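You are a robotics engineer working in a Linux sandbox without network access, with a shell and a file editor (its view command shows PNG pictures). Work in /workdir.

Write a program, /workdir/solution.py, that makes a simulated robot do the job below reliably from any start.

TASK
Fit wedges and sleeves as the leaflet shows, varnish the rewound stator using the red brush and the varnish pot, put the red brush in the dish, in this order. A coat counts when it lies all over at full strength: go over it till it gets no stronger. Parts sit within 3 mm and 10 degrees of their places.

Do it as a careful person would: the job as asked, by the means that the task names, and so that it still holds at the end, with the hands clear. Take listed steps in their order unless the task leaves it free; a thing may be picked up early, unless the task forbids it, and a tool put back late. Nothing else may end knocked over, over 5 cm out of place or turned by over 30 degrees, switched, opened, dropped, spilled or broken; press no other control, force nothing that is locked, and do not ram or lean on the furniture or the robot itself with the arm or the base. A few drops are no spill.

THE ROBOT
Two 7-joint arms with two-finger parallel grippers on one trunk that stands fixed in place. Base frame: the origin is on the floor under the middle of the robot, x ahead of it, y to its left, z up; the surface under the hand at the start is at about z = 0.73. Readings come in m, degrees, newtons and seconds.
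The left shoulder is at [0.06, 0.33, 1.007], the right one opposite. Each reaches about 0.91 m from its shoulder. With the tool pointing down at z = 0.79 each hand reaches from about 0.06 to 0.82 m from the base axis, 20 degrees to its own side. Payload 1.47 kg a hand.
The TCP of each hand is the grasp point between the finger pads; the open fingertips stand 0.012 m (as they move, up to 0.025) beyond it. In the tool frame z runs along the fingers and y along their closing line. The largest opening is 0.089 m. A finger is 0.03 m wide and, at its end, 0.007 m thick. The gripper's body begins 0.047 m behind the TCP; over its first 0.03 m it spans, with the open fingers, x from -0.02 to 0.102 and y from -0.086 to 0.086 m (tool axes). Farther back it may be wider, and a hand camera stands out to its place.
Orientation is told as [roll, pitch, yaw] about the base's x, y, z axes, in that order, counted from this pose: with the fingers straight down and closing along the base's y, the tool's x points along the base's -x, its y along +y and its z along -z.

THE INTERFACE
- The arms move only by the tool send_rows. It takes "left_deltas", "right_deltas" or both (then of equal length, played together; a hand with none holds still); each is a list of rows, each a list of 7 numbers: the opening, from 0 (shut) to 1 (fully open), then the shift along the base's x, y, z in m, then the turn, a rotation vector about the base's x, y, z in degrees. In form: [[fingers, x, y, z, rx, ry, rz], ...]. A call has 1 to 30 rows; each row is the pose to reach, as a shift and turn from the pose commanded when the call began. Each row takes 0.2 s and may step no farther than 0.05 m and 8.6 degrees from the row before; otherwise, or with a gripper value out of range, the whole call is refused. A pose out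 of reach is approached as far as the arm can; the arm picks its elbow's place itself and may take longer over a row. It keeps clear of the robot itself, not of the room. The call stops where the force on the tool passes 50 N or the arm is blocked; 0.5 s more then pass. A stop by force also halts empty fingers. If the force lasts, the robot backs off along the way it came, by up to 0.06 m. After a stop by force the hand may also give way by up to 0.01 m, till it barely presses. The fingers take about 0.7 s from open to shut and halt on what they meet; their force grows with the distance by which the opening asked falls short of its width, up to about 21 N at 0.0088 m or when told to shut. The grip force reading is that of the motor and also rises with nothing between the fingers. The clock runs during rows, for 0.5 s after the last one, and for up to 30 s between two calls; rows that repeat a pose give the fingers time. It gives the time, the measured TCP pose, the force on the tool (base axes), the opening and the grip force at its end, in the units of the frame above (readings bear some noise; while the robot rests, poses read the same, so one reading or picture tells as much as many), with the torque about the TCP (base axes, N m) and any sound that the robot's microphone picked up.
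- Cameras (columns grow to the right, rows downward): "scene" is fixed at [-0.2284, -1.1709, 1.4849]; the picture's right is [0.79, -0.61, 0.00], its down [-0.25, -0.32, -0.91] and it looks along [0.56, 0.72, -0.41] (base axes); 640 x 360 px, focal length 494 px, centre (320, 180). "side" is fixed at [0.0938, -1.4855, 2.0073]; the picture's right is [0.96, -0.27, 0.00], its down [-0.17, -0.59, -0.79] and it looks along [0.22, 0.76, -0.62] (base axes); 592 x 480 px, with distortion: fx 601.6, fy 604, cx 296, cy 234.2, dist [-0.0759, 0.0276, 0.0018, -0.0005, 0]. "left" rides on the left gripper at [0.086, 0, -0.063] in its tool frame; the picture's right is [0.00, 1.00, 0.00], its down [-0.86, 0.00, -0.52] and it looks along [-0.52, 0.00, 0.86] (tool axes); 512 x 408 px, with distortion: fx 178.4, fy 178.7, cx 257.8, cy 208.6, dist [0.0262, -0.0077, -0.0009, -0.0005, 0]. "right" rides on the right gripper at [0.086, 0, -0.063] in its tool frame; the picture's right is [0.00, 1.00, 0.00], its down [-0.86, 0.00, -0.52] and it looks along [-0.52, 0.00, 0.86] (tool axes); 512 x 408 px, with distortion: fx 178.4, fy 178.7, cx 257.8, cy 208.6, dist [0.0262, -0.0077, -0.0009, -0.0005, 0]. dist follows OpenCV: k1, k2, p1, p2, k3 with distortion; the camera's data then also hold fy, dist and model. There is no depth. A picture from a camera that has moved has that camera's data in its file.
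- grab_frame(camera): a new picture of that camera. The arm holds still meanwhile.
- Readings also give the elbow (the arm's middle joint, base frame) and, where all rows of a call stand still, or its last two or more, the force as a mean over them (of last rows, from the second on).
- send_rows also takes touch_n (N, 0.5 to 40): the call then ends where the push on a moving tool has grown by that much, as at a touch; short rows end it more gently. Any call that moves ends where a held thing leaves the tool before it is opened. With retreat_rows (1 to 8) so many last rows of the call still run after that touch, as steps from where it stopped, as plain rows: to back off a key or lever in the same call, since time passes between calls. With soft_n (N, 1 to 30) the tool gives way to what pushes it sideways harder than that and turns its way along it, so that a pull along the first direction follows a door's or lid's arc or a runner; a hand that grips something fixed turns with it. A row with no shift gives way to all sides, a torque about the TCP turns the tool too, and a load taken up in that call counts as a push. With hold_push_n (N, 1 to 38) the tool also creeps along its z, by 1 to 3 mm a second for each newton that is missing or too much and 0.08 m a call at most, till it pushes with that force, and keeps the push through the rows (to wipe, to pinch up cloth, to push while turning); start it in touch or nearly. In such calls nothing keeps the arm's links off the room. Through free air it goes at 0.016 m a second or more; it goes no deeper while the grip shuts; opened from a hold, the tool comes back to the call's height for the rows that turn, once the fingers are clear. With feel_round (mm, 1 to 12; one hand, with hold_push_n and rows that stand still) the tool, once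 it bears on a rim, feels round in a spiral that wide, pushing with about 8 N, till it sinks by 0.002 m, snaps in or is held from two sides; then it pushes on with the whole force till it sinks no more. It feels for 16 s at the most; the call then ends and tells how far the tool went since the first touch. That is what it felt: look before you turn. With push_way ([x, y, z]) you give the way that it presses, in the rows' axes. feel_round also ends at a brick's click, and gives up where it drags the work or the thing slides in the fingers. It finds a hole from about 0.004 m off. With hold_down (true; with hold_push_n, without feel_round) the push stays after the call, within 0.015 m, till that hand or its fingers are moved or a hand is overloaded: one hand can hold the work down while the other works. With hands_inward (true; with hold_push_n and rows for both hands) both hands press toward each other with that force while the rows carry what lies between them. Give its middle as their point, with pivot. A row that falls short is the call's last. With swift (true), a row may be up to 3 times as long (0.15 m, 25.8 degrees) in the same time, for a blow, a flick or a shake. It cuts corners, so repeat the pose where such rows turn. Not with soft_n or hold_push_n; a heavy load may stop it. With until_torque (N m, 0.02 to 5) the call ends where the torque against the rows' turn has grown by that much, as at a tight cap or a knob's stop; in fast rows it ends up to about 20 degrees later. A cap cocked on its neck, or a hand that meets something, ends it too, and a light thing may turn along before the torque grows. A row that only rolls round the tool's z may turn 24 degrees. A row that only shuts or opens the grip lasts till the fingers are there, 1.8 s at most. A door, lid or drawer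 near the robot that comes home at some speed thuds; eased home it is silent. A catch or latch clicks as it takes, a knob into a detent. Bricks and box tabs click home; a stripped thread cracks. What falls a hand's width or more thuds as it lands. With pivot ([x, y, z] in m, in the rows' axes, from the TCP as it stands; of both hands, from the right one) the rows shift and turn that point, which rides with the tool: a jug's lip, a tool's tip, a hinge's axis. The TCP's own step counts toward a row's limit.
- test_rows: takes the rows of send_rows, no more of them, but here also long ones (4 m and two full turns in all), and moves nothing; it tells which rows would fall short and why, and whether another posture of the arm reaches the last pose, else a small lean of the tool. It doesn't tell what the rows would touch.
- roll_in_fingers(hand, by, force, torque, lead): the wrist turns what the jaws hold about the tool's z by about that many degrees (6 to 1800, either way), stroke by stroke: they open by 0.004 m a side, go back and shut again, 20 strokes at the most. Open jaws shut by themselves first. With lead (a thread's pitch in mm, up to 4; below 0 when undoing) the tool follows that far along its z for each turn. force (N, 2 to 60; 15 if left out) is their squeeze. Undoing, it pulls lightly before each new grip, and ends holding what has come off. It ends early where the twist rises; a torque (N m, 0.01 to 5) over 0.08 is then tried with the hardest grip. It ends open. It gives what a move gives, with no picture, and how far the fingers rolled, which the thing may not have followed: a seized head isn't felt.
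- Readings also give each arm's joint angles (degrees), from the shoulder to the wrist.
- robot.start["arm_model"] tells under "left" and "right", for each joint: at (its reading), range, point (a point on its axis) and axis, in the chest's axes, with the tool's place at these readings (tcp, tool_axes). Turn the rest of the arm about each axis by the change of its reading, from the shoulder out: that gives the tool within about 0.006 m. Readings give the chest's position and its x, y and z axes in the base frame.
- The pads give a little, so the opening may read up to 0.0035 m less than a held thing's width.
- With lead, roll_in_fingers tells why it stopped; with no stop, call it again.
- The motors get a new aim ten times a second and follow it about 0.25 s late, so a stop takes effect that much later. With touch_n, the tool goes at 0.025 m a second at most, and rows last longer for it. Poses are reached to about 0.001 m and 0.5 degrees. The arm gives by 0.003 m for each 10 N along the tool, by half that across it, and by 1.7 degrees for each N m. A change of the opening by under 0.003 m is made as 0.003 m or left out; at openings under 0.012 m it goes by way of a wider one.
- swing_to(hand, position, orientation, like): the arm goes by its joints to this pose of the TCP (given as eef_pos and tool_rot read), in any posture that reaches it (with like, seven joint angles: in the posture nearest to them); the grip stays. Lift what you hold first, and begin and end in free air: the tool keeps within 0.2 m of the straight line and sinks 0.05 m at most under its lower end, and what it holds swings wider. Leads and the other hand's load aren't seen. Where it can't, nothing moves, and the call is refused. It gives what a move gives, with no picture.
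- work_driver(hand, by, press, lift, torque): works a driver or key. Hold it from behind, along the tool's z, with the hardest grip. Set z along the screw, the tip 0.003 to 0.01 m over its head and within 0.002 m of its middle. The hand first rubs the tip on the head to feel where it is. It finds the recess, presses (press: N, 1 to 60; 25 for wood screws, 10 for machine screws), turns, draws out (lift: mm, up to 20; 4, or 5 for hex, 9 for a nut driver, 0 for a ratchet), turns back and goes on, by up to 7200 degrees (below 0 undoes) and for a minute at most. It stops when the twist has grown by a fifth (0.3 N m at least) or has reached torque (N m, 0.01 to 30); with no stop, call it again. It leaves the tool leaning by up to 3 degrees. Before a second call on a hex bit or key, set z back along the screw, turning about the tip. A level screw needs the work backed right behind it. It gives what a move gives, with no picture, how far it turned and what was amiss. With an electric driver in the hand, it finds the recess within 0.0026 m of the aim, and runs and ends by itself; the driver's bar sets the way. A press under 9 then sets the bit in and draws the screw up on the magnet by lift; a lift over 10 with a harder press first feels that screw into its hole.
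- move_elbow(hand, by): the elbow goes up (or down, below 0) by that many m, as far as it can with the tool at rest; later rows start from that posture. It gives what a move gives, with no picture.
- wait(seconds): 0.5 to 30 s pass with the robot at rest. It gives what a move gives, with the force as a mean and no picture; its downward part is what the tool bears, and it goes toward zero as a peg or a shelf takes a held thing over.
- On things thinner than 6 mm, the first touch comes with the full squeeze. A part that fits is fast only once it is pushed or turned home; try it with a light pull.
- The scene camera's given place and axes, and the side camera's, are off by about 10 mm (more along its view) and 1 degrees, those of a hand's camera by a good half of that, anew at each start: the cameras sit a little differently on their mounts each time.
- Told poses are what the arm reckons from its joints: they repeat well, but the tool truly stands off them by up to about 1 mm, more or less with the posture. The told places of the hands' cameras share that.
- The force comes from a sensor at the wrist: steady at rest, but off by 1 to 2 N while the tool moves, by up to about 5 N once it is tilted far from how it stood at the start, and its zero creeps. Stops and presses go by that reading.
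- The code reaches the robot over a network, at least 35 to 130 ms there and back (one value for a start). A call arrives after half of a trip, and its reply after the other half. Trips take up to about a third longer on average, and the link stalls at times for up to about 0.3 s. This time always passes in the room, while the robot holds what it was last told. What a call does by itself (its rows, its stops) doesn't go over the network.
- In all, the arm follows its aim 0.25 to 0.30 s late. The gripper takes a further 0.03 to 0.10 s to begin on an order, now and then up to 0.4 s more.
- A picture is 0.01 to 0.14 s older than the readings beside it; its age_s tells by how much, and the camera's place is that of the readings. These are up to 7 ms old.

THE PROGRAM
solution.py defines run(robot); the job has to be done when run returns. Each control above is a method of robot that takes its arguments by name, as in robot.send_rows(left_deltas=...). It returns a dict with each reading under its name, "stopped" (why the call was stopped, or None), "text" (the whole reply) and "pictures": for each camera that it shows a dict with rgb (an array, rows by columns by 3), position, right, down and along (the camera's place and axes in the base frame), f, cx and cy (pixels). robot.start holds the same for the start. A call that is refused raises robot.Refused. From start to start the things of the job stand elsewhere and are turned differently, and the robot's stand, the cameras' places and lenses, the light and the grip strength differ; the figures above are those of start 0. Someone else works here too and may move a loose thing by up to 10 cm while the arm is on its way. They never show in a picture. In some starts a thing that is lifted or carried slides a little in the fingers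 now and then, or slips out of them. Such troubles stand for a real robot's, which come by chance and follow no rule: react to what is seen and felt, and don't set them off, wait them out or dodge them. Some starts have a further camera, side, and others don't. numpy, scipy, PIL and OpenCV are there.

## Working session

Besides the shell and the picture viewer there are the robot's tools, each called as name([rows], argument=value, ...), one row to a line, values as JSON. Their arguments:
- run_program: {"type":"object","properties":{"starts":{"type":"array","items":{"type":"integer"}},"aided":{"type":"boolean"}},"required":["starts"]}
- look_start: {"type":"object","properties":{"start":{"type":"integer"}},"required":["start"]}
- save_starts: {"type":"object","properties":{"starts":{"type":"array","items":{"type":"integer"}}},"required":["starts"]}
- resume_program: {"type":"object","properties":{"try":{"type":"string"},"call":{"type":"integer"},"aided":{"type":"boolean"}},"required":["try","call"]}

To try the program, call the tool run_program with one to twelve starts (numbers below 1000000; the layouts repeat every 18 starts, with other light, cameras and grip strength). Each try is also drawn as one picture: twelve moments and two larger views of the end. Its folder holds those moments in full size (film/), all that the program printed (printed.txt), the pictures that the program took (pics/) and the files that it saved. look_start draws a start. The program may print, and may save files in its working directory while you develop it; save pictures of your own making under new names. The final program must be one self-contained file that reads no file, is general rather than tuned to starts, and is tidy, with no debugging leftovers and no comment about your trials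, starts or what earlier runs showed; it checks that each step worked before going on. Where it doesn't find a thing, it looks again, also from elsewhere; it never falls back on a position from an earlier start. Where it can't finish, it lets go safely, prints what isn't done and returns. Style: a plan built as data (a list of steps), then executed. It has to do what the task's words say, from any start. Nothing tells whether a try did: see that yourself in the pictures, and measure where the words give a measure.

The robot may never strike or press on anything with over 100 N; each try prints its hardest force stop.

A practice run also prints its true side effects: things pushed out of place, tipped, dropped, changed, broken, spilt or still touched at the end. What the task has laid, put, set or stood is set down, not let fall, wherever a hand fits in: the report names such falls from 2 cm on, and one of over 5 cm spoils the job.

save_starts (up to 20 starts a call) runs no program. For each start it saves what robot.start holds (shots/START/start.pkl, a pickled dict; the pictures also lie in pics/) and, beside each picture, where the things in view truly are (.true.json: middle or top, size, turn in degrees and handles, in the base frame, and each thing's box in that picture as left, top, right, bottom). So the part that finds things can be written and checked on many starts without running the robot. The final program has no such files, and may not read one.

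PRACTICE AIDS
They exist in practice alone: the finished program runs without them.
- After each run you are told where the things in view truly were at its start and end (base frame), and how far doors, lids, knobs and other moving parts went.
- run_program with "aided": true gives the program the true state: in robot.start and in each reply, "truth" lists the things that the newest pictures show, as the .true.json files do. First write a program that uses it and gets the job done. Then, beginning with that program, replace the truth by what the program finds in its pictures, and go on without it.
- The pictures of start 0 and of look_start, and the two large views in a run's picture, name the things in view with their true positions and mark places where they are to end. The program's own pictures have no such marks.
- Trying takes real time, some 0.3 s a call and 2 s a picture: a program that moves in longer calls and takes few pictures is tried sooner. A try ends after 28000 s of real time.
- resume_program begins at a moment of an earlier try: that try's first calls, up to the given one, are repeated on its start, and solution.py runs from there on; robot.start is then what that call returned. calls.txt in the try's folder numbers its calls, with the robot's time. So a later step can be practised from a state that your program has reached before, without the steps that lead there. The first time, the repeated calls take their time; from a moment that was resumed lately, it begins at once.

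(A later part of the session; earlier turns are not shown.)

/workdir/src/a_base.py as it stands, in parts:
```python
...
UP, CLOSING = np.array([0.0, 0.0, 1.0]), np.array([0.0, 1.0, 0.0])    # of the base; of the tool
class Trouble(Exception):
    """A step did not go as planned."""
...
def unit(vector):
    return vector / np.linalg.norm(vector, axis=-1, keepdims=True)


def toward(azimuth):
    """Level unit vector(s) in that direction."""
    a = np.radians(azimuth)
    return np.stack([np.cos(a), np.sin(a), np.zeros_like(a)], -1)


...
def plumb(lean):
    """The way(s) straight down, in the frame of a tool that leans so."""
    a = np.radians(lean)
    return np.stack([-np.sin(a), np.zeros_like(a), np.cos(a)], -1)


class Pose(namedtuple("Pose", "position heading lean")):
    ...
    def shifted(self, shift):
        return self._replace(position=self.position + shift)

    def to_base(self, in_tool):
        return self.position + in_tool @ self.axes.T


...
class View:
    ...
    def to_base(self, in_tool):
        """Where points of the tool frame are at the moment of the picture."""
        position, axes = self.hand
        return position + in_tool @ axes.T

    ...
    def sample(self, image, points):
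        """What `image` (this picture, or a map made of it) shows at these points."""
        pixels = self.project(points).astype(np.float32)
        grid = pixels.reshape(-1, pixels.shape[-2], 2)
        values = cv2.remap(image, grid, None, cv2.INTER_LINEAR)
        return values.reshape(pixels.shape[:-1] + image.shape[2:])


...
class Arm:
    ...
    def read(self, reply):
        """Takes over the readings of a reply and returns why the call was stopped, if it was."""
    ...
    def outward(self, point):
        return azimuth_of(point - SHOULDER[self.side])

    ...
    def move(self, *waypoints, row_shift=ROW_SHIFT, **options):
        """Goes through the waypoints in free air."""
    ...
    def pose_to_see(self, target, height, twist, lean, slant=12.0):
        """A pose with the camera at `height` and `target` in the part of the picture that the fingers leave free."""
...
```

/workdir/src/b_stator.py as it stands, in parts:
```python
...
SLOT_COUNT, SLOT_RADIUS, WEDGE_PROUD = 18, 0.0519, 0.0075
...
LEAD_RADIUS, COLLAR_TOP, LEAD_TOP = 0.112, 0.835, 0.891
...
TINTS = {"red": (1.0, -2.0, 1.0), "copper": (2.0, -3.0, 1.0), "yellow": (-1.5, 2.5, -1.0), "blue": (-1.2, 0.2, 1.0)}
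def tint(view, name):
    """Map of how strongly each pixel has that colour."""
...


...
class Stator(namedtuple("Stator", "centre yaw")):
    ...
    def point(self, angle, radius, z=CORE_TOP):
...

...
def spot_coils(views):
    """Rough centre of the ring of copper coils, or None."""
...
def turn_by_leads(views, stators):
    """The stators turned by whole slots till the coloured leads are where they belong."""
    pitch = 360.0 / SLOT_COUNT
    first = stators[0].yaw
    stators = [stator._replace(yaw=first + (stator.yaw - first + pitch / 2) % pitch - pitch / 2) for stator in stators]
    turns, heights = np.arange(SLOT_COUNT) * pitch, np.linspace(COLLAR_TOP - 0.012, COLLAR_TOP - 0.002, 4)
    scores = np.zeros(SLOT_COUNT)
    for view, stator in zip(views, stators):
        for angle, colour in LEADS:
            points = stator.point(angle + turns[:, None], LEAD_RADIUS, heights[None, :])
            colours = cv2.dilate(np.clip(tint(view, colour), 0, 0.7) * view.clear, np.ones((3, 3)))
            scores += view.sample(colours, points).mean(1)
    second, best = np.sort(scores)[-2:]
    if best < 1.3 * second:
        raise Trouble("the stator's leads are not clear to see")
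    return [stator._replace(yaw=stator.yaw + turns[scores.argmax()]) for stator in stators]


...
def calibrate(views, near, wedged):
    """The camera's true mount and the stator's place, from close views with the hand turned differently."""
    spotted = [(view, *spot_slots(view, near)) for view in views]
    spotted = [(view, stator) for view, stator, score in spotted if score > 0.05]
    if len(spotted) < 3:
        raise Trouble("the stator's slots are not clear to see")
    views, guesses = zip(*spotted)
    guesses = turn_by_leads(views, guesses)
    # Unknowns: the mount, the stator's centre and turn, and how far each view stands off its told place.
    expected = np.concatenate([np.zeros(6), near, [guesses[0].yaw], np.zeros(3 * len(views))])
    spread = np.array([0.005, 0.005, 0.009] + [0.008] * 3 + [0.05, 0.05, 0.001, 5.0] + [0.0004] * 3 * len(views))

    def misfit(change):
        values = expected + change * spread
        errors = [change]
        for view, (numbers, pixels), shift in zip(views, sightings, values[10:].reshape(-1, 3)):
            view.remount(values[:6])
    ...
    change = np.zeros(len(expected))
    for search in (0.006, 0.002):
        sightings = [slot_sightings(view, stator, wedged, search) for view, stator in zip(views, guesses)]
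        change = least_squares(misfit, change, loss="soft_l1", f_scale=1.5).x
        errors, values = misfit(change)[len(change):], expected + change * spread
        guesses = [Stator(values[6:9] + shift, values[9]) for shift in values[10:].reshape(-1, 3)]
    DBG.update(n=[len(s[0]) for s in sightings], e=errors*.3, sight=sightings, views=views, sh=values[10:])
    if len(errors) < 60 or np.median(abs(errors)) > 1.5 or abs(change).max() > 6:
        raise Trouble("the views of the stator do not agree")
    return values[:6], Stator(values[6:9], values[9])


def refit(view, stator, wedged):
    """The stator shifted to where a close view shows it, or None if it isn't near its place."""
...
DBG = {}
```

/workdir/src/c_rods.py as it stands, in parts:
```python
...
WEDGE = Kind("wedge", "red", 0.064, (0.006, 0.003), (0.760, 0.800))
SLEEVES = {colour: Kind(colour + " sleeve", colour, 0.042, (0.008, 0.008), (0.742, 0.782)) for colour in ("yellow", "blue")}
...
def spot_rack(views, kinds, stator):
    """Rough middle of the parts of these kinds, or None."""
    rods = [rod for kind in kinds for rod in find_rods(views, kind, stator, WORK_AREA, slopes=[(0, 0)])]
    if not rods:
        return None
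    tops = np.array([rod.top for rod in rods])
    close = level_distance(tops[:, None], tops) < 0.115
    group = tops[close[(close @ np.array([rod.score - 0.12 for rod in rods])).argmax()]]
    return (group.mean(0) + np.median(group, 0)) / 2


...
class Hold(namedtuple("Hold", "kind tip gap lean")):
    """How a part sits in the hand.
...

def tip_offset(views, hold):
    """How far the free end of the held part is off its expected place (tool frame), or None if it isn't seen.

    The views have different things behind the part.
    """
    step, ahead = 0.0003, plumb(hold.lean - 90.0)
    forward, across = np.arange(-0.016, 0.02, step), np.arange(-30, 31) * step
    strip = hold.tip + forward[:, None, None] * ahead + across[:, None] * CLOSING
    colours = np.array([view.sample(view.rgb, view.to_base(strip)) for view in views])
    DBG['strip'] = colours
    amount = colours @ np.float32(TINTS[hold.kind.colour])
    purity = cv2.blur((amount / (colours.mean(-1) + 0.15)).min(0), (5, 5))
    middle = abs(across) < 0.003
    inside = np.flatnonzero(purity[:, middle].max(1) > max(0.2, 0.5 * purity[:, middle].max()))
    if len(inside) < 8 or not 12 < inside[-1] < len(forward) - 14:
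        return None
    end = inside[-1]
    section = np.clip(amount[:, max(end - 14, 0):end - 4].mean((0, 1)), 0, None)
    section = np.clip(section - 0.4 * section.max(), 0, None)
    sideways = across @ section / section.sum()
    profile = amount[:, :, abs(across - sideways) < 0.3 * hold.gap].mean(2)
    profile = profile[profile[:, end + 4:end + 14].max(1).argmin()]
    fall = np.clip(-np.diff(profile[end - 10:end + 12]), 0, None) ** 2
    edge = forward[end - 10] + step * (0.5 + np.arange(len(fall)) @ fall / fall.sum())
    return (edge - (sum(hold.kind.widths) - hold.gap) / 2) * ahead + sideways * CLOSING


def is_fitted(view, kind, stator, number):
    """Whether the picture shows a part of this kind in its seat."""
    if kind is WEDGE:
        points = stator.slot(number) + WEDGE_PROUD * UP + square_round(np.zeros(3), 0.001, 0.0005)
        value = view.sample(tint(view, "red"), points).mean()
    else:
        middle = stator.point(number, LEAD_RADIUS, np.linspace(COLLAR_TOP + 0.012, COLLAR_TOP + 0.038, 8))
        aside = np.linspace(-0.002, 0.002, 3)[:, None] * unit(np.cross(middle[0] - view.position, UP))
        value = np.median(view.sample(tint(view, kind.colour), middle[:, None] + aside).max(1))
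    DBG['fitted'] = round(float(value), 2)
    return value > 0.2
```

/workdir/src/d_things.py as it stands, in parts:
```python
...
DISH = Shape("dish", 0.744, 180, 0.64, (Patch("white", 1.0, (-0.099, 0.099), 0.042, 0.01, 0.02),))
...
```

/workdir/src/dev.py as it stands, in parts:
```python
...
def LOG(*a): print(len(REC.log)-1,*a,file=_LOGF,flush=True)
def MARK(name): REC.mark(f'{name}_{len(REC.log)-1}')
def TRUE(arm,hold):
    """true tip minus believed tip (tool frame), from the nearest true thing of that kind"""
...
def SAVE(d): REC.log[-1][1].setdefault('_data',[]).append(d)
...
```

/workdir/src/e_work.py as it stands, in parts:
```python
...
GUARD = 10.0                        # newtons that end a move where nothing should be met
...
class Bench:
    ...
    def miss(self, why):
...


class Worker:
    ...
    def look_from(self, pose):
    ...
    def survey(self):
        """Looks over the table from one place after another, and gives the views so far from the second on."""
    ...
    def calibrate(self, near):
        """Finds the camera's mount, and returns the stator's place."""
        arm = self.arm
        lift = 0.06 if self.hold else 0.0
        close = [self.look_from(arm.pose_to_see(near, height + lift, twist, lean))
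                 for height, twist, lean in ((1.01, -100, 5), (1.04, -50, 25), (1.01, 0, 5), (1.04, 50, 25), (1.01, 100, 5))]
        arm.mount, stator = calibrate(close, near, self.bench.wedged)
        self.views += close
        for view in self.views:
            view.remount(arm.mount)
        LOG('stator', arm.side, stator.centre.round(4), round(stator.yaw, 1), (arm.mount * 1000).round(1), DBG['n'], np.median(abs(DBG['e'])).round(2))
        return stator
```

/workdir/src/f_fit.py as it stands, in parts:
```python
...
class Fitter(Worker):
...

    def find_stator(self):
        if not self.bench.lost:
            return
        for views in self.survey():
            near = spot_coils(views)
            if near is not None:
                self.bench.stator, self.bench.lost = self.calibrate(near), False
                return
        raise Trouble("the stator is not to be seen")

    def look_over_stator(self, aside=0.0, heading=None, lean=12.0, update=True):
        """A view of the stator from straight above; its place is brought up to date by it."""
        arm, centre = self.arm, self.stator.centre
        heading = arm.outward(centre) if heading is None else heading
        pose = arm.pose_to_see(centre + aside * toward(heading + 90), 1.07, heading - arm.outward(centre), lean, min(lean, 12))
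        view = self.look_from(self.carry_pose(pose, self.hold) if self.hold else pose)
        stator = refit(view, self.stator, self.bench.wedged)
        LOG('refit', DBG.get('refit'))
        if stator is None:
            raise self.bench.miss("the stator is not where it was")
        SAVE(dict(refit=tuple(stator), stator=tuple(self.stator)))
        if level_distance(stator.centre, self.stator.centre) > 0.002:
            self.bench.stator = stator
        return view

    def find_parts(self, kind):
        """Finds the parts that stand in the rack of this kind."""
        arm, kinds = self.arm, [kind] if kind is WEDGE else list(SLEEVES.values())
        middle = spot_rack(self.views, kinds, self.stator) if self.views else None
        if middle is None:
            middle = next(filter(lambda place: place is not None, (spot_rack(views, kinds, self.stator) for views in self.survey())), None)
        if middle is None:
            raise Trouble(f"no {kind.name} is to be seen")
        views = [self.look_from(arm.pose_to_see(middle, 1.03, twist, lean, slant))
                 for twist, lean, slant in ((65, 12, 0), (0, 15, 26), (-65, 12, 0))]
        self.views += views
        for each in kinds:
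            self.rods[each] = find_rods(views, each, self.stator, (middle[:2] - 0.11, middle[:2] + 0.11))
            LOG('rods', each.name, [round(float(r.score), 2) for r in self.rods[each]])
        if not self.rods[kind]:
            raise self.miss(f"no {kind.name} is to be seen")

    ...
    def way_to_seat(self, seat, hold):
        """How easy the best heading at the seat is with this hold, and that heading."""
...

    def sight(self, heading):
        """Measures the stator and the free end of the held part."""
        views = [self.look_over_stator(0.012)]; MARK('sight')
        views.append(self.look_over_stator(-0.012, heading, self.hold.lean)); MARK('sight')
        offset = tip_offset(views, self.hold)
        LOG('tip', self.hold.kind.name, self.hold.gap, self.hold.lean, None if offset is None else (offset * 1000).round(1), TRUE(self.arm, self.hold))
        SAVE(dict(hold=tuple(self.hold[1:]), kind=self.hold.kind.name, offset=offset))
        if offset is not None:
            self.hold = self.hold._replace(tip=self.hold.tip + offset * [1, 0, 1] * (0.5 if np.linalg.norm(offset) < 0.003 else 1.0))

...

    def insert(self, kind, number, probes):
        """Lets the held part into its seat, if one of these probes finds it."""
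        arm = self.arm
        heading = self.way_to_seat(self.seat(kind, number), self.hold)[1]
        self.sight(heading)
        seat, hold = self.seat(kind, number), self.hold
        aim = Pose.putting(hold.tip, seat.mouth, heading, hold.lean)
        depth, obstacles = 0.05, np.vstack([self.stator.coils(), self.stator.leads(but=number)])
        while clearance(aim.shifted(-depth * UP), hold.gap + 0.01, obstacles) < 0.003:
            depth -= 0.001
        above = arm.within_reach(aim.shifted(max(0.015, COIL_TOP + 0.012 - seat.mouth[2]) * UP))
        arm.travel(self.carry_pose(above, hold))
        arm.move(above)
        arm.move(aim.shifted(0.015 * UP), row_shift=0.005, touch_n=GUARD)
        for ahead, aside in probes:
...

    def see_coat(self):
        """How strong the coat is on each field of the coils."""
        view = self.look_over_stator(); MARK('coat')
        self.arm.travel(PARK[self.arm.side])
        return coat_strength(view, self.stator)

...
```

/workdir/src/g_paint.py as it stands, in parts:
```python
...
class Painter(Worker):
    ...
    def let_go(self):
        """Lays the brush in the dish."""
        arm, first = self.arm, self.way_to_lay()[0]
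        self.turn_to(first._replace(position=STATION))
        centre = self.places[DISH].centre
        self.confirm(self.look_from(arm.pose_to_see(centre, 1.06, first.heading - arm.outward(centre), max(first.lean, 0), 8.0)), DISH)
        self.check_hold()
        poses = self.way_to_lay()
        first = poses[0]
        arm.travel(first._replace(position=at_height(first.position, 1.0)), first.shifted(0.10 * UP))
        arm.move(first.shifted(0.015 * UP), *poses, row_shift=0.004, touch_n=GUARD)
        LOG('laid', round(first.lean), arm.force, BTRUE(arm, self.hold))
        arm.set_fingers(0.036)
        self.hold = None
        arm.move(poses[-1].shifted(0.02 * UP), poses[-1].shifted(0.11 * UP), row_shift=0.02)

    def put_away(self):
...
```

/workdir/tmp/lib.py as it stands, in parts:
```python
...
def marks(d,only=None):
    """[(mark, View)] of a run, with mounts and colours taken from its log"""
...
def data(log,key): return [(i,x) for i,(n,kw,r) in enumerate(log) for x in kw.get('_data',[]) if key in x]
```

```bash
cd /workdir/src; python - <<'E'
s=open('c_rods.py').read()
i=s.index('def tip_offset')
s=s[:i]+'''def tip_offset(views, hold):
    """How far the free end of the held part lies ahead of its expected place, or None if it isn't seen.

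    The views have different things behind the part. Sideways, the pads keep it in place.
    """
    step, ahead = 0.0003, plumb(hold.lean - 90.0)
    forward, across = np.arange(-0.016, 0.02, step), np.arange(-10, 11) * step
    strip = hold.tip + forward[:, None, None] * ahead + across[:, None] * CLOSING
    colours = np.array([view.sample(view.rgb, view.to_base(strip)) for view in views])
    amount = colours @ np.float32(TINTS[hold.kind.colour])
    purity = cv2.blur((amount / (colours.mean(-1) + 0.15)).min(0), (5, 3))
    excess = np.clip(purity.max(1), 0, 0.3) - 0.15
    first = (excess > 0).argmax()
    end = first + np.cumsum(excess[first:]).argmax()
    if end - first < 8 or not 14 < end < len(forward) - 14:
        return None
    section = purity[end - 14:end - 4].mean(0)
    profile = amount[:, :, section > 0.7 * section.max()].mean(2)
    profile = profile[profile[:, end + 4:end + 14].max(1).argmin()]
    fall = np.clip(-np.diff(profile[end - 12:end + 10]), 0, None) ** 2
    edge = forward[end - 12] + step * (0.5 + np.arange(len(fall)) @ fall / (fall.sum() + 1e-9))
    return (edge - (sum(hold.kind.widths) - hold.gap) / 2) * ahead


def is_fitted(view, kind, stator, number):
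    """Whether a picture from above shows a part of this kind in its seat."""
    colours = tint(view, kind.colour)
    if kind is WEDGE:
        angles = (number + np.array([-1, 0, 1]))[:, None] * 360.0 / SLOT_COUNT + np.linspace(-2, 2, 5)
        before, own, after = view.sample(colours, stator.point(angles, SLOT_RADIUS)).mean(1)
        DBG['fitted'] = round(float(2 * own / (before + after)), 2)
        return own > 0.66 * (before + after) / 2
    middle = stator.point(number, LEAD_RADIUS, np.linspace(COLLAR_TOP + 0.012, COLLAR_TOP + 0.038, 8))
    aside = np.linspace(-0.002, 0.002, 3)[:, None] * unit(np.cross(middle[0] - view.position, UP))
    DBG['fitted'] = round(float(np.median(view.sample(colours, middle[:, None] + aside).max(1))), 2)
    return np.median(view.sample(colours, middle[:, None] + aside).max(1)) > 0.3
'''
open('c_rods.py','w').write(s)

s=open('b_stator.py').read()
s=s.replace('''    """The stators turned by whole slots till the coloured leads are where they belong."""''','''    """The stators turned by whole slots till the coloured leads are where they belong, or None if that isn't clear."""''')
s=s.replace('''        raise Trouble("the stator's leads are not clear to see")''','''        return None''')
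s=s.replace('''    """The camera's true mount and the stator's place, from close views with the hand turned differently."""''','''    """The camera's true mount and the stator's place, from close views with the hand turned differently; or None."""''')
s=s.replace('''        raise Trouble("the stator's slots are not clear to see")
    views, guesses = zip(*spotted)
    guesses = turn_by_leads(views, guesses)
''','''        return None
    views, guesses = zip(*spotted)
    guesses = turn_by_leads(views, guesses)
    if guesses is None:
        return None
''')
s=s.replace('''        raise Trouble("the views of the stator do not agree")''','''        return None''')
open('b_stator.py','w').write(s)

s=open('e_work.py').read()
s=s.replace('''        """Finds the camera's mount, and returns the stator's place."""''','''        """Finds the camera's mount, and returns the stator's place; None if the views don't tell."""''')
s=s.replace('''        arm.mount, stator = calibrate(close, near, self.bench.wedged)
''','''        result = calibrate(close, near, self.bench.wedged)
        if result is None:
            LOG('CALIBRATION FAILED')
            return None
        arm.mount, stator = result
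''')
open('e_work.py','w').write(s)

s=open('f_fit.py').read()
a=s.index('    def find_stator'); b=s.index('    def find_parts')
s=s[:a]+'''    def find_stator(self):
        if not self.bench.lost:
            return
        for views in self.survey():
            near = spot_coils(views)
            stator = None if near is None else self.calibrate(near)
            if stator:
                self.bench.stator, self.bench.lost = stator, False
                return
        raise Trouble("the stator is not to be seen")

    def look_over_stator(self, lean, aside=0.0):
        """A view of the stator from straight above; its place is brought up to date by it."""
        arm, centre = self.arm, self.stator.centre
        view = self.look_from(arm.pose_to_see(centre + aside * toward(arm.outward(centre) + 90), 1.07, 0.0, lean, lean))
        stator = refit(view, self.stator, self.bench.wedged)
        LOG('refit', DBG.get('refit'))
        if stator is None:
            raise self.bench.miss("the stator is not where it was")
        self.bench.stator = stator
        return view

'''+s[b:]
a=s.index('    def sight'); b=s.index('    def insert')
s=s[:a]+'''    def sight(self):
        """Measures the stator and the free end of the held part."""
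        views = []
        for aside in (0.012, -0.012):
            views.append(self.look_over_stator(0.0, aside)); MARK('sight')
        offset = tip_offset(views, self.hold)
        LOG('tip', self.hold.kind.name, self.hold.gap, self.hold.lean, None if offset is None else (offset * 1000).round(1), TRUE(self.arm, self.hold))
        SAVE(dict(hold=tuple(self.hold[1:]), kind=self.hold.kind.name, offset=offset))
        if offset is not None:
            trust = np.clip(np.linalg.norm(offset) / 0.004, 0.5, 1.0)
            self.hold = self.hold._replace(tip=self.hold.tip + trust * offset)

    def is_guided(self, free):
        """Whether the held part meets a wall both ways along the closing line. `free`: the force in free air."""
        arm, pushes = self.arm, []
        across = arm.axes @ CLOSING
        for shift in (0.003, -0.006, 0.003):
            arm.shift([shift * across] * 3)
            pushes.append((free - arm.force) @ across)
        LOG('wiggle', np.round(pushes, 1))
        return pushes[0] > 0.5 and pushes[1] < -0.5

'''+s[b:]
s=s.replace('''        heading = self.way_to_seat(self.seat(kind, number), self.hold)[1]
        self.sight(heading)
        seat, hold = self.seat(kind, number), self.hold
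''','''        self.sight()
        seat, hold = self.seat(kind, number), self.hold
        heading = self.way_to_seat(seat, hold)[1]
''')
a=s.index('        if kind is WEDGE:\n            self.bench.wedged.add'); b=s.index('    def see_coat')
s=s[:a]+'''        for aside in (0.0, 0.02):
            view = self.look_over_stator(12.0, aside); MARK('after')
            fitted = is_fitted(view, kind, self.stator, number)
            LOG('fitted', DBG['fitted'])
            if fitted:
                self.bench.wedged |= {number} if kind is WEDGE else set()
                return
        self.released = None
        raise self.miss(f"the {kind.name} is not in its seat")

'''+s[b:]
s=s.replace("view = self.look_over_stator(); MARK('coat')","view = self.look_over_stator(12.0); MARK('coat')")
open('f_fit.py','w').write(s)

s=open('g_paint.py').read()
s=s.replace('''        arm.move(first.shifted(0.015 * UP), *poses, row_shift=0.004, touch_n=GUARD)
''','''        try:
            arm.move(first.shifted(0.015 * UP), *poses, row_shift=0.004, touch_n=GUARD)
        except Trouble:
            if arm.position[2] > poses[-1].position[2] + 0.006:
                raise self.miss(DISH)
''')
open('g_paint.py','w').write(s)
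E
cd ..; ./b.sh; cd tmp; cat > e8.py <<'E'
from lib import *
for d in sys.argv[1:]:
    M,st,log=marks(d,['sight']); D=data(log,'offset'); T=data(log,'true'); o=[]
    for i,x in D:
        h=x['hold']; k=WEDGE if x['kind']=='wedge' else SLEEVES[x['kind'].split()[0]]; h=Hold(k,h[0],h[-2],h[-1]); v=[v for m,v in M if v.p['call']<=i][-2:]
        off=tip_offset(v,h); t=[y['true'] for j,y in T if j==i]; ah=plumb(h.lean-90.)
        o.append(f"{h.lean}/{h.gap*1000:.0f}:{'None' if off is None else round(off@ah*1000,1)}({t[0]@ah*1000 if t else 0:.1f})")
    print(d[-10:],*o)
E
python e8.py ../runs/026_start29 ../runs/026_start18 ../runs/022_start29 ../runs/022_start23
```

```text
26_start29 10/3:None(0.0) 10/3:-1.3(-0.5) 30/3:-1.6(-1.0) 20/6:-1.6(0.2) 20/6:-0.7(-0.1) 30/3:-1.6(-0.4) 20/3:-0.9(-0.0) 10/6:-1.7(0.7) 10/6:None(-13.8) 10/6:-8.7(-27.0) 10/6:0.6(-18.5) 10/6:1.2(-19.7)
26_start18 10/6:-1.7(-1.3) 10/6:-2.0(-0.7) 10/6:-1.4(-1.0) 10/6:-1.9(-1.8) 10/6:-1.9(-0.8) 10/3:-2.5(-1.8) 10/3:-1.7(-1.2) 10/3:-1.9(-1.4) 0/6:-1.3(-0.5) 10/8:-1.3(-1.6) 20/8:-2.2(-2.3) 0/8:-0.5(-0.1) 10/8:-1.3(-1.4)
22_start29 10/6:-1.1(-0.4) 10/3:-2.4(-1.5) 10/3:0.1(0.7) 30/3:-2.1(-0.8) 20/6:-0.0(0.8) 20/6:-1.5(0.1) 30/3:-1.1(0.2) 30/3:-0.4(1.3) 30/3:0.2(1.7) 30/3:0.0(1.7) 30/3:0.6(1.5) 30/3:-0.6(0.8)
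22_start23 0/6:-0.1(-0.9) 0/6:-0.4(-0.3) 0/6:-0.6(0.2) 10/6:-1.7(0.8) 10/6:-1.7(-1.0) 10/6:0.4(0.6) 10/6:-1.6(0.3) 10/6:0.0(1.4) 10/3:-0.7(-0.0) 10/3:-0.7(0.3) 0/8:-0.9(0.6) 0/8:-0.1(0.6) 0/8:-1.7(1.0) 10/8:0.7(0.5)
```

run_program(starts=[109,112,114,115,116,118,120,122,123,119,111,124], aided=true)

```text
start 109: the program ran to its end; ended at 1561 s after 1085 calls; force stops 0; side effects: none; picture: runs/027_start109/film.png
truly, at the start (base frame, m): yellow sleeve middle [0.5, 0.249, 0.761], turned -90.0 degrees; blue sleeve middle [0.5, 0.177, 0.761], turned -90.0 degrees; yellow sleeve middle [0.5, 0.213, 0.761], turned -90.0 degrees; blue sleeve middle [0.5, 0.141, 0.761], turned -90.0 degrees; red brush middle [0.62, -0.243, 0.737], turned -168.0 degrees; rewound stator middle [0.54, -0.022, 0.812], turned 148.0 degrees; varnish pot middle [0.83, -0.222, 0.761], turned 171.0 degrees; dish top [0.642, -0.426, 0.734], turned -64.0 degrees
truly, at the end (base frame, m): slot wedge middle [0.564, 0.034, 0.795], turned -117.0 degrees; slot wedge middle [0.595, -0.025, 0.795], turned -12.0 degrees; slot wedge middle [0.59, 0.011, 0.795], turned 34.0 degrees; slot wedge middle [0.511, -0.052, 0.795], turned 46.0 degrees; slot wedge middle [0.544, -0.066, 0.795], turned -92.0 degrees; slot wedge middle [0.577, -0.054, 0.795], turned -52.0 degrees; slot wedge middle [0.494, -0.022, 0.795], turned 7.0 degrees; slot wedge middle [0.501, 0.013, 0.795], turned -30.0 degrees; slot wedge middle [0.529, 0.035, 0.795], turned -72.0 degrees; yellow sleeve middle [0.435, -0.035, 0.856], turned -29.0 degrees; blue sleeve middle [0.577, -0.122, 0.856], turned 156.0 degrees; yellow sleeve middle [0.515, -0.122, 0.856], turned -64.0 degrees; blue sleeve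 middle [0.463, -0.09, 0.856], turned -91.0 degrees; red brush middle [0.645, -0.424, 0.741], turned -154.0 degrees; rewound stator middle [0.54, -0.022, 0.812], turned 148.0 degrees; varnish pot middle [0.83, -0.222, 0.761], turned 171.0 degrees
put the brush in the dish: the brush is not in the fingers
put the brush in the dish: the brush is not in the fingers
Done.

start 112: the program ran to its end; ended at 1467 s after 1034 calls; force stops 0; side effects: none; picture: runs/027_start112/film.png
truly, at the start (base frame, m): slot wedge middle [0.588, 0.331, 0.768], turned 0.0 degrees; slot wedge middle [0.588, 0.295, 0.768], turned 0.0 degrees; slot wedge middle [0.588, 0.259, 0.768], turned 0.0 degrees; slot wedge middle [0.628, 0.331, 0.768], turned 0.0 degrees; slot wedge middle [0.628, 0.295, 0.768], turned 0.0 degrees; slot wedge middle [0.622, 0.259, 0.768], turned 0.0 degrees; yellow sleeve middle [0.45, 0.349, 0.761], turned -90.0 degrees; blue sleeve middle [0.45, 0.277, 0.761], turned -90.0 degrees; yellow sleeve middle [0.45, 0.313, 0.761], turned -90.0 degrees; blue sleeve middle [0.45, 0.241, 0.761], turned -90.0 degrees; red brush middle [0.424, -0.267, 0.737], turned 124.0 degrees; rewound stator middle [0.449, 0.088, 0.812], turned -171.0 degrees; varnish pot middle [0.646, -0.138, 0.761], turned -59.0 degrees; dish top [0.615, -0.294, 0.734], turned -113.0 degrees
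truly, at the end (base frame, m): slot wedge middle [0.492, 0.122, 0.795], turned 29.0 degrees; slot wedge middle [0.43, 0.145, 0.795], turned -71.0 degrees; slot wedge middle [0.498, 0.088, 0.795], turned 172.0 degrees; slot wedge middle [0.447, 0.045, 0.795], turned -89.0 degrees; slot wedge middle [0.48, 0.058, 0.795], turned -49.0 degrees; slot wedge middle [0.465, 0.146, 0.795], turned 70.0 degrees; slot wedge middle [0.414, 0.058, 0.795], turned -127.0 degrees; slot wedge middle [0.396, 0.088, 0.795], turned 9.0 degrees; slot wedge middle [0.402, 0.123, 0.795], turned -30.0 degrees; yellow sleeve middle [0.496, -0.004, 0.856], turned -175.0 degrees; blue sleeve middle [0.542, 0.037, 0.856], turned -166.0 degrees; yellow sleeve middle [0.378, 0.009, 0.856], turned -177.0 degrees; blue sleeve middle [0.435, -0.015, 0.856], turned -27.0 degrees; red brush middle [0.618, -0.295, 0.741], turned 157.0 degrees; rewound stator middle [0.449, 0.088, 0.812], turned -170.0 degrees; varnish pot middle [0.646, -0.138, 0.761], turned -59.0 degrees
Done.

start 114: the program ran to its end; ended at 1486 s after 1016 calls; force stops 0; side effects: none; picture: runs/027_start114/film.png
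truly, at the start (base frame, m): slot wedge middle [0.592, 0.231, 0.768], turned 0.0 degrees; slot wedge middle [0.592, 0.195, 0.768], turned 0.0 degrees; slot wedge middle [0.638, 0.231, 0.768], turned 0.0 degrees; slot wedge middle [0.638, 0.195, 0.768], turned 0.0 degrees; slot wedge middle [0.638, 0.159, 0.768], turned 0.0 degrees; slot wedge middle [0.678, 0.231, 0.768], turned 0.0 degrees; slot wedge middle [0.678, 0.195, 0.768], turned 0.0 degrees; slot wedge middle [0.672, 0.159, 0.768], turned 0.0 degrees; yellow sleeve middle [0.5, 0.249, 0.761], turned -90.0 degrees; blue sleeve middle [0.5, 0.177, 0.761], turned -90.0 degrees; yellow sleeve middle [0.5, 0.213, 0.761], turned -90.0 degrees; blue sleeve middle [0.5, 0.141, 0.761], turned -90.0 degrees; red brush middle [0.467, -0.247, 0.737], turned 116.0 degrees; rewound stator middle [0.547, 0.007, 0.812], turned 88.0 degrees; varnish pot middle [0.609, -0.286, 0.761], turned -139.0 degrees; dish top [0.742, -0.282, 0.734], turned 2.0 degrees
truly, at the end (base frame, m): slot wedge middle [0.601, -0.021, 0.795], turned -32.0 degrees; slot wedge middle [0.573, -0.043, 0.795], turned -73.0 degrees; slot wedge middle [0.608, 0.014, 0.795], turned 9.0 degrees; slot wedge middle [0.507, 0.017, 0.795], turned -12.0 degrees; slot wedge middle [0.512, -0.018, 0.795], turned 24.0 degrees; slot wedge middle [0.537, -0.042, 0.795], turned -113.0 degrees; slot wedge middle [0.526, 0.047, 0.795], turned -52.0 degrees; slot wedge middle [0.559, 0.058, 0.795], turned -92.0 degrees; slot wedge middle [0.592, 0.045, 0.795], turned 48.0 degrees; yellow sleeve middle [0.486, 0.092, 0.856], turned -15.0 degrees; blue sleeve middle [0.48, -0.074, 0.856], turned -178.0 degrees; yellow sleeve middle [0.449, -0.02, 0.856],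 turned -28.0 degrees; blue sleeve middle [0.451, 0.041, 0.856], turned -24.0 degrees; red brush middle [0.742, -0.276, 0.741], turned -88.0 degrees; rewound stator middle [0.548, 0.007, 0.812], turned 88.0 degrees; varnish pot middle [0.609, -0.286, 0.761], turned -139.0 degrees
Done.

start 115: the program ran to its end; ended at 1711 s after 1220 calls; force stops 0; side effects: none; picture: runs/027_start115/film.png
truly, at the start (base frame, m): slot wedge middle [0.542, 0.331, 0.768], turned 0.0 degrees; slot wedge middle [0.542, 0.295, 0.768], turned 0.0 degrees; slot wedge middle [0.542, 0.259, 0.768], turned 0.0 degrees; slot wedge middle [0.588, 0.331, 0.768], turned 0.0 degrees; slot wedge middle [0.588, 0.295, 0.768], turned 0.0 degrees; slot wedge middle [0.588, 0.259, 0.768], turned 0.0 degrees; slot wedge middle [0.628, 0.331, 0.768], turned 0.0 degrees; slot wedge middle [0.628, 0.295, 0.768], turned 0.0 degrees; slot wedge middle [0.622, 0.259, 0.768], turned 0.0 degrees; yellow sleeve middle [0.45, 0.349, 0.761], turned -90.0 degrees; blue sleeve middle [0.45, 0.277, 0.761], turned -90.0 degrees; yellow sleeve middle [0.45, 0.313, 0.761], turned -90.0 degrees; blue sleeve middle [0.45, 0.241, 0.761], turned -90.0 degrees; red brush middle [0.521, -0.087, 0.737], turned -177.0 degrees; rewound stator middle [0.525, 0.076, 0.812], turned -95.0 degrees; varnish pot middle [0.716, -0.191, 0.761], turned -44.0 degrees
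truly, at the end (base frame, m): slot wedge middle [0.465, 0.073, 0.795], turned 0.0 degrees; slot wedge middle [0.503, 0.127, 0.795], turned 100.0 degrees; slot wedge middle [0.474, 0.107, 0.795], turned 141.0 degrees; slot wedge middle [0.563, 0.098, 0.795], turned 21.0 degrees; slot wedge middle [0.566, 0.064, 0.795], turned -15.0 degrees; slot wedge middle [0.538, 0.123, 0.795], turned 64.0 degrees; slot wedge middle [0.545, 0.035, 0.795], turned -55.0 degrees; slot wedge middle [0.511, 0.026, 0.795], turned -95.0 degrees; slot wedge middle [0.479, 0.041, 0.795], turned -133.0 degrees; yellow sleeve middle [0.626, 0.097, 0.856], turned -117.0 degrees; blue sleeve middle [0.62, 0.036, 0.856], turned -118.0 degrees; yellow sleeve middle [0.583, -0.013, 0.856], turned -131.0 degrees; blue sleeve middle [0.598, 0.154, 0.856], turned -97.0 degrees; red brush middle [0.5, -0.229, 0.741], turned -150.0 degrees; rewound stator middle [0.525, 0.076, 0.812], turned -95.0 degrees; varnish pot middle [0.716, -0.191, 0.761], turned -44.0 degrees
put the brush in the dish: the brush is not in the fingers
put the brush in the dish: the brush is not in the fingers
put the brush in the dish: the brush is not in the fingers
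Done.

start 116: the program ran to its end; ended at 1486 s after 1045 calls; force stops 0; side effects: none; picture: runs/027_start116/film.png
truly, at the start (base frame, m): slot wedge middle [0.642, 0.281, 0.768], turned 0.0 degrees; slot wedge middle [0.642, 0.245, 0.768], turned 0.0 degrees; slot wedge middle [0.642, 0.209, 0.768], turned 0.0 degrees; slot wedge middle [0.688, 0.281, 0.768], turned 0.0 degrees; slot wedge middle [0.688, 0.245, 0.768], turned 0.0 degrees; slot wedge middle [0.688, 0.209, 0.768], turned 0.0 degrees; slot wedge middle [0.728, 0.281, 0.768], turned 0.0 degrees; slot wedge middle [0.728, 0.245, 0.768], turned 0.0 degrees; slot wedge middle [0.722, 0.209, 0.768], turned 0.0 degrees; yellow sleeve middle [0.55, 0.299, 0.761], turned -90.0 degrees; blue sleeve middle [0.55, 0.227, 0.761], turned -90.0 degrees; yellow sleeve middle [0.55, 0.263, 0.761], turned -90.0 degrees; blue sleeve middle [0.55, 0.191, 0.761], turned -90.0 degrees; red brush middle [0.588, -0.297, 0.737], turned -84.0 degrees; rewound stator middle [0.542, 0.005, 0.812], turned -173.0 degrees; varnish pot middle [0.783, -0.2, 0.761], turned 165.0 degrees
truly, at the end (base frame, m): slot wedge middle [0.526, 0.063, 0.795], turned -73.0 degrees; slot wedge middle [0.587, 0.037, 0.795], turned 31.0 degrees; slot wedge middle [0.561, 0.061, 0.795], turned 67.0 degrees; slot wedge middle [0.538, -0.038, 0.795], turned -95.0 degrees; slot wedge middle [0.572, -0.027, 0.795], turned -53.0 degrees; slot wedge middle [0.591, 0.002, 0.795], turned -11.0 degrees; slot wedge middle [0.506, -0.024, 0.795], turned 47.0 degrees; slot wedge middle [0.49, 0.008, 0.795], turned 7.0 degrees; slot wedge middle [0.498, 0.042, 0.795], turned -33.0 degrees; yellow sleeve middle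 [0.585, -0.09, 0.856], turned 156.0 degrees; blue sleeve middle [0.523, -0.097, 0.856], turned -60.0 degrees; yellow sleeve middle [0.467, -0.071, 0.856], turned -89.0 degrees; blue sleeve middle [0.633, -0.051, 0.856], turned 165.0 degrees; red brush middle [0.744, -0.355, 0.741], turned 156.0 degrees; rewound stator middle [0.542, 0.004, 0.812], turned -173.0 degrees; varnish pot middle [0.783, -0.2, 0.761], turned 165.0 degrees
Done.

start 118: the program ran to its end; ended at 1533 s after 1113 calls; force stops 0; side effects: rw brush is still touched; picture: runs/027_start118/film.png
truly, at the start (base frame, m): slot wedge middle [0.538, 0.181, 0.768], turned 0.0 degrees; slot wedge middle [0.538, 0.145, 0.768], turned 0.0 degrees; slot wedge middle [0.538, 0.109, 0.768], turned 0.0 degrees; slot wedge middle [0.578, 0.181, 0.768], turned 0.0 degrees; slot wedge middle [0.578, 0.145, 0.768], turned 0.0 degrees; yellow sleeve middle [0.4, 0.199, 0.761], turned -90.0 degrees; blue sleeve middle [0.4, 0.127, 0.761], turned -90.0 degrees; yellow sleeve middle [0.4, 0.163, 0.761], turned -90.0 degrees; blue sleeve middle [0.4, 0.091, 0.761], turned -90.0 degrees; red brush middle [0.423, -0.272, 0.737], turned -8.0 degrees; rewound stator middle [0.577, -0.068, 0.812], turned 107.0 degrees; varnish pot middle [0.587, -0.27, 0.761], turned -166.0 degrees; dish top [0.54, -0.412, 0.734], turned -75.0 degrees
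truly, at the end (base frame, m): slot wedge middle [0.543, -0.037, 0.795], turned 148.0 degrees; slot wedge middle [0.571, -0.016, 0.795], turned -73.0 degrees; slot wedge middle [0.606, -0.017, 0.795], turned -112.0 degrees; slot wedge middle [0.636, -0.076, 0.795], turned -13.0 degrees; slot wedge middle [0.617, -0.106, 0.795], turned -48.0 degrees; slot wedge middle [0.632, -0.042, 0.795], turned 29.0 degrees; slot wedge middle [0.583, -0.116, 0.795], turned -92.0 degrees; slot wedge middle [0.551, -0.103, 0.795], turned 47.0 degrees; slot wedge middle [0.535, -0.071, 0.795], turned -173.0 degrees; yellow sleeve middle [0.493, -0.127, 0.856], turned -177.0 degrees; blue sleeve middle [0.475, -0.068, 0.856], turned -177.0 degrees; yellow sleeve middle [0.489, -0.007, 0.856], turned -167.0 degrees; blue sleeve middle [0.539, -0.168, 0.856], turned 153.0 degrees; red brush middle [0.435, -0.44, 0.966], turned -165.0 degrees; rewound stator middle [0.577, -0.068, 0.812], turned 107.0 degrees; varnish pot middle [0.587, -0.27, 0.761], turned -166.0 degrees
put the brush in the dish: the brush is not in the fingers
put the brush in the dish: the brush is not in the fingers
put the brush in the dish: the brush is not in the fingers
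put the brush in the dish: the brush is not in the fingers
put the brush in the dish: the brush is not in the fingers
The right hand stays where it is: the brush is not in the fingers
Not done: put the brush in the dish, take the right hand clear, take the left hand clear

start 120: the program ran to its end; ended at 1460 s after 1029 calls; force stops 0; side effects: none; picture: runs/027_start120/film.png
truly, at the start (base frame, m): slot wedge middle [0.588, 0.109, 0.768], turned 0.0 degrees; yellow sleeve middle [0.45, 0.199, 0.761], turned -90.0 degrees; blue sleeve middle [0.45, 0.127, 0.761], turned -90.0 degrees; yellow sleeve middle [0.45, 0.163, 0.761], turned -90.0 degrees; red brush middle [0.508, -0.292, 0.737], turned 64.0 degrees; rewound stator middle [0.457, -0.029, 0.812], turned 94.0 degrees; varnish pot middle [0.642, -0.346, 0.761], turned 83.0 degrees; dish top [0.619, -0.466, 0.734], turned -93.0 degrees
truly, at the end (base frame, m): slot wedge middle [0.431, 0.009, 0.795], turned -46.0 degrees; slot wedge middle [0.513, -0.052, 0.795], turned -26.0 degrees; slot wedge middle [0.517, -0.017, 0.795], turned 13.0 degrees; slot wedge middle [0.424, -0.058, 0.795], turned 33.0 degrees; slot wedge middle [0.453, -0.078, 0.795], turned -107.0 degrees; slot wedge middle [0.487, -0.077, 0.795], turned -67.0 degrees; slot wedge middle [0.416, -0.023, 0.795], turned -4.0 degrees; slot wedge middle [0.464, 0.023, 0.795], turned -86.0 degrees; slot wedge middle [0.498, 0.013, 0.795], turned -126.0 degrees; yellow sleeve middle [0.387, 0.05, 0.856], turned -173.0 degrees; blue sleeve middle [0.357, -0.005, 0.856], turned 177.0 degrees; yellow sleeve middle [0.362, -0.067, 0.856], turned 116.0 degrees; blue sleeve middle [0.398, -0.117, 0.856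], turned -40.0 degrees; red brush middle [0.624, -0.465, 0.741], turned 172.0 degrees; rewound stator middle [0.458, -0.029, 0.812], turned 94.0 degrees; varnish pot middle [0.642, -0.346, 0.761], turned 83.0 degrees
Done.

start 122: the program ran to its end; ended at 1478 s after 1039 calls; force stops 0; side effects: none; picture: runs/027_start122/film.png
truly, at the start (base frame, m): slot wedge middle [0.538, 0.181, 0.768], turned 0.0 degrees; slot wedge middle [0.538, 0.145, 0.768], turned 0.0 degrees; slot wedge middle [0.538, 0.109, 0.768], turned 0.0 degrees; slot wedge middle [0.578, 0.181, 0.768], turned 0.0 degrees; slot wedge middle [0.578, 0.145, 0.768], turned 0.0 degrees; yellow sleeve middle [0.4, 0.199, 0.761], turned -90.0 degrees; blue sleeve middle [0.4, 0.127, 0.761], turned -90.0 degrees; yellow sleeve middle [0.4, 0.163, 0.761], turned -90.0 degrees; blue sleeve middle [0.4, 0.091, 0.761], turned -90.0 degrees; red brush middle [0.409, -0.333, 0.737], turned -152.0 degrees; rewound stator middle [0.589, -0.068, 0.812], turned 118.0 degrees; varnish pot middle [0.584, -0.288, 0.761], turned 106.0 degrees; dish top [0.64, -0.447, 0.734], turned -62.0 degrees
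truly, at the end (base frame, m): slot wedge middle [0.549, -0.044, 0.795], turned 157.0 degrees; slot wedge middle [0.573, -0.017, 0.795], turned -63.0 degrees; slot wedge middle [0.637, -0.031, 0.795], turned -140.0 degrees; slot wedge middle [0.649, -0.065, 0.795], turned -5.0 degrees; slot wedge middle [0.604, -0.114, 0.795], turned -83.0 degrees; slot wedge middle [0.636, -0.097, 0.795], turned -42.0 degrees; slot wedge middle [0.57, -0.107, 0.795], turned -123.0 degrees; slot wedge middle [0.548, -0.079, 0.795], turned 19.0 degrees; slot wedge middle [0.608, -0.013, 0.795], turned -102.0 degrees; yellow sleeve middle [0.492, -0.026, 0.856], turned -84.0 degrees; blue sleeve middle [0.487, -0.087, 0.856], turned -130.0 degrees; yellow sleeve middle [0.517, -0.142, 0.856], turned 149.0 degrees; blue sleeve middle [0.57, -0.172, 0.856], turned 123.0 degrees; red brush middle [0.646, -0.443, 0.741], turned -152.0 degrees; rewound stator middle [0.589, -0.068, 0.812], turned 118.0 degrees; varnish pot middle [0.584, -0.288, 0.761], turned 106.0 degrees
varnish the coils: the brush is not in the fingers
Done.

start 123: the program ran to its end; ended at 1462 s after 1032 calls; force stops 0; side effects: none; picture: runs/027_start123/film.png
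truly, at the start (base frame, m): slot wedge middle [0.588, 0.231, 0.768], turned 0.0 degrees; slot wedge middle [0.588, 0.195, 0.768], turned 0.0 degrees; slot wedge middle [0.588, 0.159, 0.768], turned 0.0 degrees; slot wedge middle [0.628, 0.231, 0.768], turned 0.0 degrees; slot wedge middle [0.628, 0.195, 0.768], turned 0.0 degrees; slot wedge middle [0.622, 0.159, 0.768], turned 0.0 degrees; yellow sleeve middle [0.45, 0.249, 0.761], turned -90.0 degrees; blue sleeve middle [0.45, 0.177, 0.761], turned -90.0 degrees; yellow sleeve middle [0.45, 0.213, 0.761], turned -90.0 degrees; blue sleeve middle [0.45, 0.141, 0.761], turned -90.0 degrees; red brush middle [0.412, -0.265, 0.737], turned 117.0 degrees; rewound stator middle [0.532, -0.025, 0.812], turned -109.0 degrees; varnish pot middle [0.703, -0.249, 0.761], turned 115.0 degrees; dish top [0.607, -0.402, 0.734], turned -70.0 degrees
truly, at the end (base frame, m): slot wedge middle [0.479, -0.049, 0.795], turned 30.0 degrees; slot wedge middle [0.472, -0.014, 0.795], turned -9.0 degrees; slot wedge middle [0.489, 0.017, 0.795], turned -49.0 degrees; slot wedge middle [0.568, -0.047, 0.795], turned -30.0 degrees; slot wedge middle [0.573, -0.012, 0.795], turned 11.0 degrees; slot wedge middle [0.522, 0.03, 0.795], turned -89.0 degrees; slot wedge middle [0.541, -0.07, 0.795], turned -74.0 degrees; slot wedge middle [0.507, -0.071, 0.795], turned -109.0 degrees; slot wedge middle [0.555, 0.018, 0.795], turned 55.0 degrees; yellow sleeve middle [0.568, -0.125, 0.856], turned 154.0 degrees; blue sleeve middle [0.622, 0.033, 0.856], turned -160.0 degrees; yellow sleeve middle [0.634, -0.028, 0.856], turned 175.0 degrees; blue sleeve middle [0.616, -0.086, 0.856], turned 157.0 degrees; red brush middle [0.61,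 -0.401, 0.741], turned -160.0 degrees; rewound stator middle [0.532, -0.025, 0.812], turned -109.0 degrees; varnish pot middle [0.703, -0.249, 0.761], turned 115.0 degrees
Done.

start 119: the program ran to its end; ended at 1102 s after 781 calls; force stops 0; side effects: none; picture: runs/027_start119/film.png
truly, at the start (base frame, m): slot wedge middle [0.688, 0.231, 0.768], turned 0.0 degrees; slot wedge middle [0.688, 0.195, 0.768], turned 0.0 degrees; slot wedge middle [0.688, 0.159, 0.768], turned 0.0 degrees; slot wedge middle [0.728, 0.231, 0.768], turned 0.0 degrees; slot wedge middle [0.728, 0.195, 0.768], turned 0.0 degrees; yellow sleeve middle [0.55, 0.249, 0.761], turned -90.0 degrees; blue sleeve middle [0.55, 0.177, 0.761], turned -90.0 degrees; yellow sleeve middle [0.55, 0.213, 0.761], turned -90.0 degrees; blue sleeve middle [0.55, 0.141, 0.761], turned -90.0 degrees; red brush middle [0.511, -0.349, 0.737], turned 117.0 degrees; rewound stator middle [0.725, 0.008, 0.812], turned -167.0 degrees; varnish pot middle [0.638, -0.295, 0.761], turned -66.0 degrees; dish top [0.674, -0.431, 0.734], turned -91.0 degrees
truly, at the end (base frame, m): slot wedge middle [0.766, 0.045, 0.795], turned 34.0 degrees; slot wedge middle [0.774, 0.011, 0.795], turned -8.0 degrees; yellow sleeve middle [0.659, -0.075, 0.856], turned -81.0 degrees; blue sleeve middle [0.844, -0.095, 0.734], turned -120.0 degrees; yellow sleeve middle [0.778, -0.082, 0.856], turned -49.0 degrees; blue sleeve middle [0.717, -0.095, 0.856], turned -171.0 degrees; red brush middle [0.511, -0.349, 0.737], turned 117.0 degrees; rewound stator middle [0.725, 0.008, 0.812], turned -167.0 degrees; varnish pot middle [0.638, -0.295, 0.761], turned -66.0 degrees; dish top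 [0.674, -0.431, 0.734], turned -91.0 degrees
fit blue sleeve 2: the left arm does not get to its pose
fit blue sleeve 2: the blue sleeve is not in its seat
fit blue sleeve 2: no blue sleeve is to be seen
fit blue sleeve 2: no blue sleeve is to be seen
fit blue sleeve 2: no blue sleeve is to be seen
Not done: fit blue sleeve 2, varnish the coils, put the brush in the dish, take the right hand clear, take the left hand clear

start 111: the program ran to its end; ended at 1498 s after 1027 calls; force stops 0; side effects: none; picture: runs/027_start111/film.png
truly, at the start (base frame, m): slot wedge middle [0.638, 0.381, 0.768], turned 0.0 degrees; slot wedge middle [0.638, 0.345, 0.768], turned 0.0 degrees; slot wedge middle [0.638, 0.309, 0.768], turned 0.0 degrees; slot wedge middle [0.678, 0.381, 0.768], turned 0.0 degrees; slot wedge middle [0.678, 0.345, 0.768], turned 0.0 degrees; yellow sleeve middle [0.5, 0.399, 0.761], turned -90.0 degrees; blue sleeve middle [0.5, 0.327, 0.761], turned -90.0 degrees; yellow sleeve middle [0.5, 0.363, 0.761], turned -90.0 degrees; blue sleeve middle [0.5, 0.291, 0.761], turned -90.0 degrees; red brush middle [0.536, -0.098, 0.737], turned 71.0 degrees; rewound stator middle [0.657, 0.174, 0.812], turned -179.0 degrees; varnish pot middle [0.666, -0.105, 0.761], turned 18.0 degrees; dish top [0.705, -0.252, 0.734], turned -70.0 degrees
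truly, at the end (base frame, m): slot wedge middle [0.705, 0.203, 0.795], turned 21.0 degrees; slot wedge middle [0.706, 0.167, 0.795], turned -19.0 degrees; slot wedge middle [0.682, 0.229, 0.795], turned 59.0 degrees; slot wedge middle [0.618, 0.15, 0.795], turned 38.0 degrees; slot wedge middle [0.649, 0.133, 0.795], turned -97.0 degrees; slot wedge middle [0.617, 0.216, 0.795], turned 138.0 degrees; slot wedge middle [0.605, 0.183, 0.795], turned 1.0 degrees; slot wedge middle [0.684, 0.14, 0.795], turned -59.0 degrees; slot wedge middle [0.647, 0.235, 0.795], turned 101.0 degrees; yellow sleeve middle [0.69, 0.077, 0.856], turned -46.0 degrees; blue sleeve middle [0.629, 0.076, 0.856], turned 170.0 degrees; yellow sleeve middle [0.576, 0.107, 0.856], turned -13.0 degrees; blue sleeve middle [0.742, 0.111, 0.856], turned 150.0 degrees; red brush middle [0.708, -0.247, 0.741], turned -159.0 degrees; rewound stator middle [0.657, 0.174, 0.812], turned -179.0 degrees; varnish pot middle [0.666, -0.105, 0.761], turned 18.0 degrees
Done.

start 124: the program ran to its end; ended at 1746 s after 1151 calls; force stops 0; side effects: none; picture: runs/027_start124/film.png
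truly, at the start (base frame, m): slot wedge middle [0.588, 0.181, 0.768], turned 0.0 degrees; slot wedge middle [0.588, 0.145, 0.768], turned 0.0 degrees; slot wedge middle [0.588, 0.109, 0.768], turned 0.0 degrees; slot wedge middle [0.628, 0.181, 0.768], turned 0.0 degrees; slot wedge middle [0.628, 0.145, 0.768], turned 0.0 degrees; slot wedge middle [0.622, 0.109, 0.768], turned 0.0 degrees; yellow sleeve middle [0.45, 0.199, 0.761], turned -90.0 degrees; blue sleeve middle [0.45, 0.127, 0.761], turned -90.0 degrees; yellow sleeve middle [0.45, 0.163, 0.761], turned -90.0 degrees; blue sleeve middle [0.45, 0.091, 0.761], turned -90.0 degrees; red brush middle [0.478, -0.283, 0.737], turned 0.0 degrees; rewound stator middle [0.604, -0.104, 0.812], turned -115.0 degrees; varnish pot middle [0.713, -0.327, 0.761], turned -171.0 degrees; dish top [0.544, -0.445, 0.734], turned -93.0 degrees
truly, at the end (base frame, m): slot wedge middle [0.574, -0.147, 0.795], turned 65.0 degrees; slot wedge middle [0.647, -0.095, 0.795], turned 2.0 degrees; slot wedge middle [0.632, -0.063, 0.795], turned 45.0 degrees; slot wedge middle [0.565, -0.058, 0.795], turned -55.0 degrees; slot wedge middle [0.545, -0.086, 0.795], turned -13.0 degrees; slot wedge middle [0.549, -0.122, 0.795], turned 25.0 degrees; slot wedge middle [0.599, -0.048, 0.795], turned -95.0 degrees; slot wedge middle [0.638, -0.129, 0.795], turned -34.0 degrees; slot wedge middle [0.608, -0.15, 0.795], turned -73.0 degrees; yellow sleeve middle [0.629, -0.207, 0.856], turned -122.0 degrees; blue sleeve middle [0.698, -0.056, 0.856], turned 166.0 degrees; yellow sleeve middle [0.706, -0.117, 0.856], turned -142.0 degrees; blue sleeve middle [0.68, -0.173, 0.856], turned 160.0 degrees; red brush middle [0.547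, -0.443, 0.741], turned 178.0 degrees; rewound stator middle [0.604, -0.104, 0.812], turned -115.0 degrees; varnish pot middle [0.713, -0.327, 0.761], turned -171.0 degrees
Done.
```

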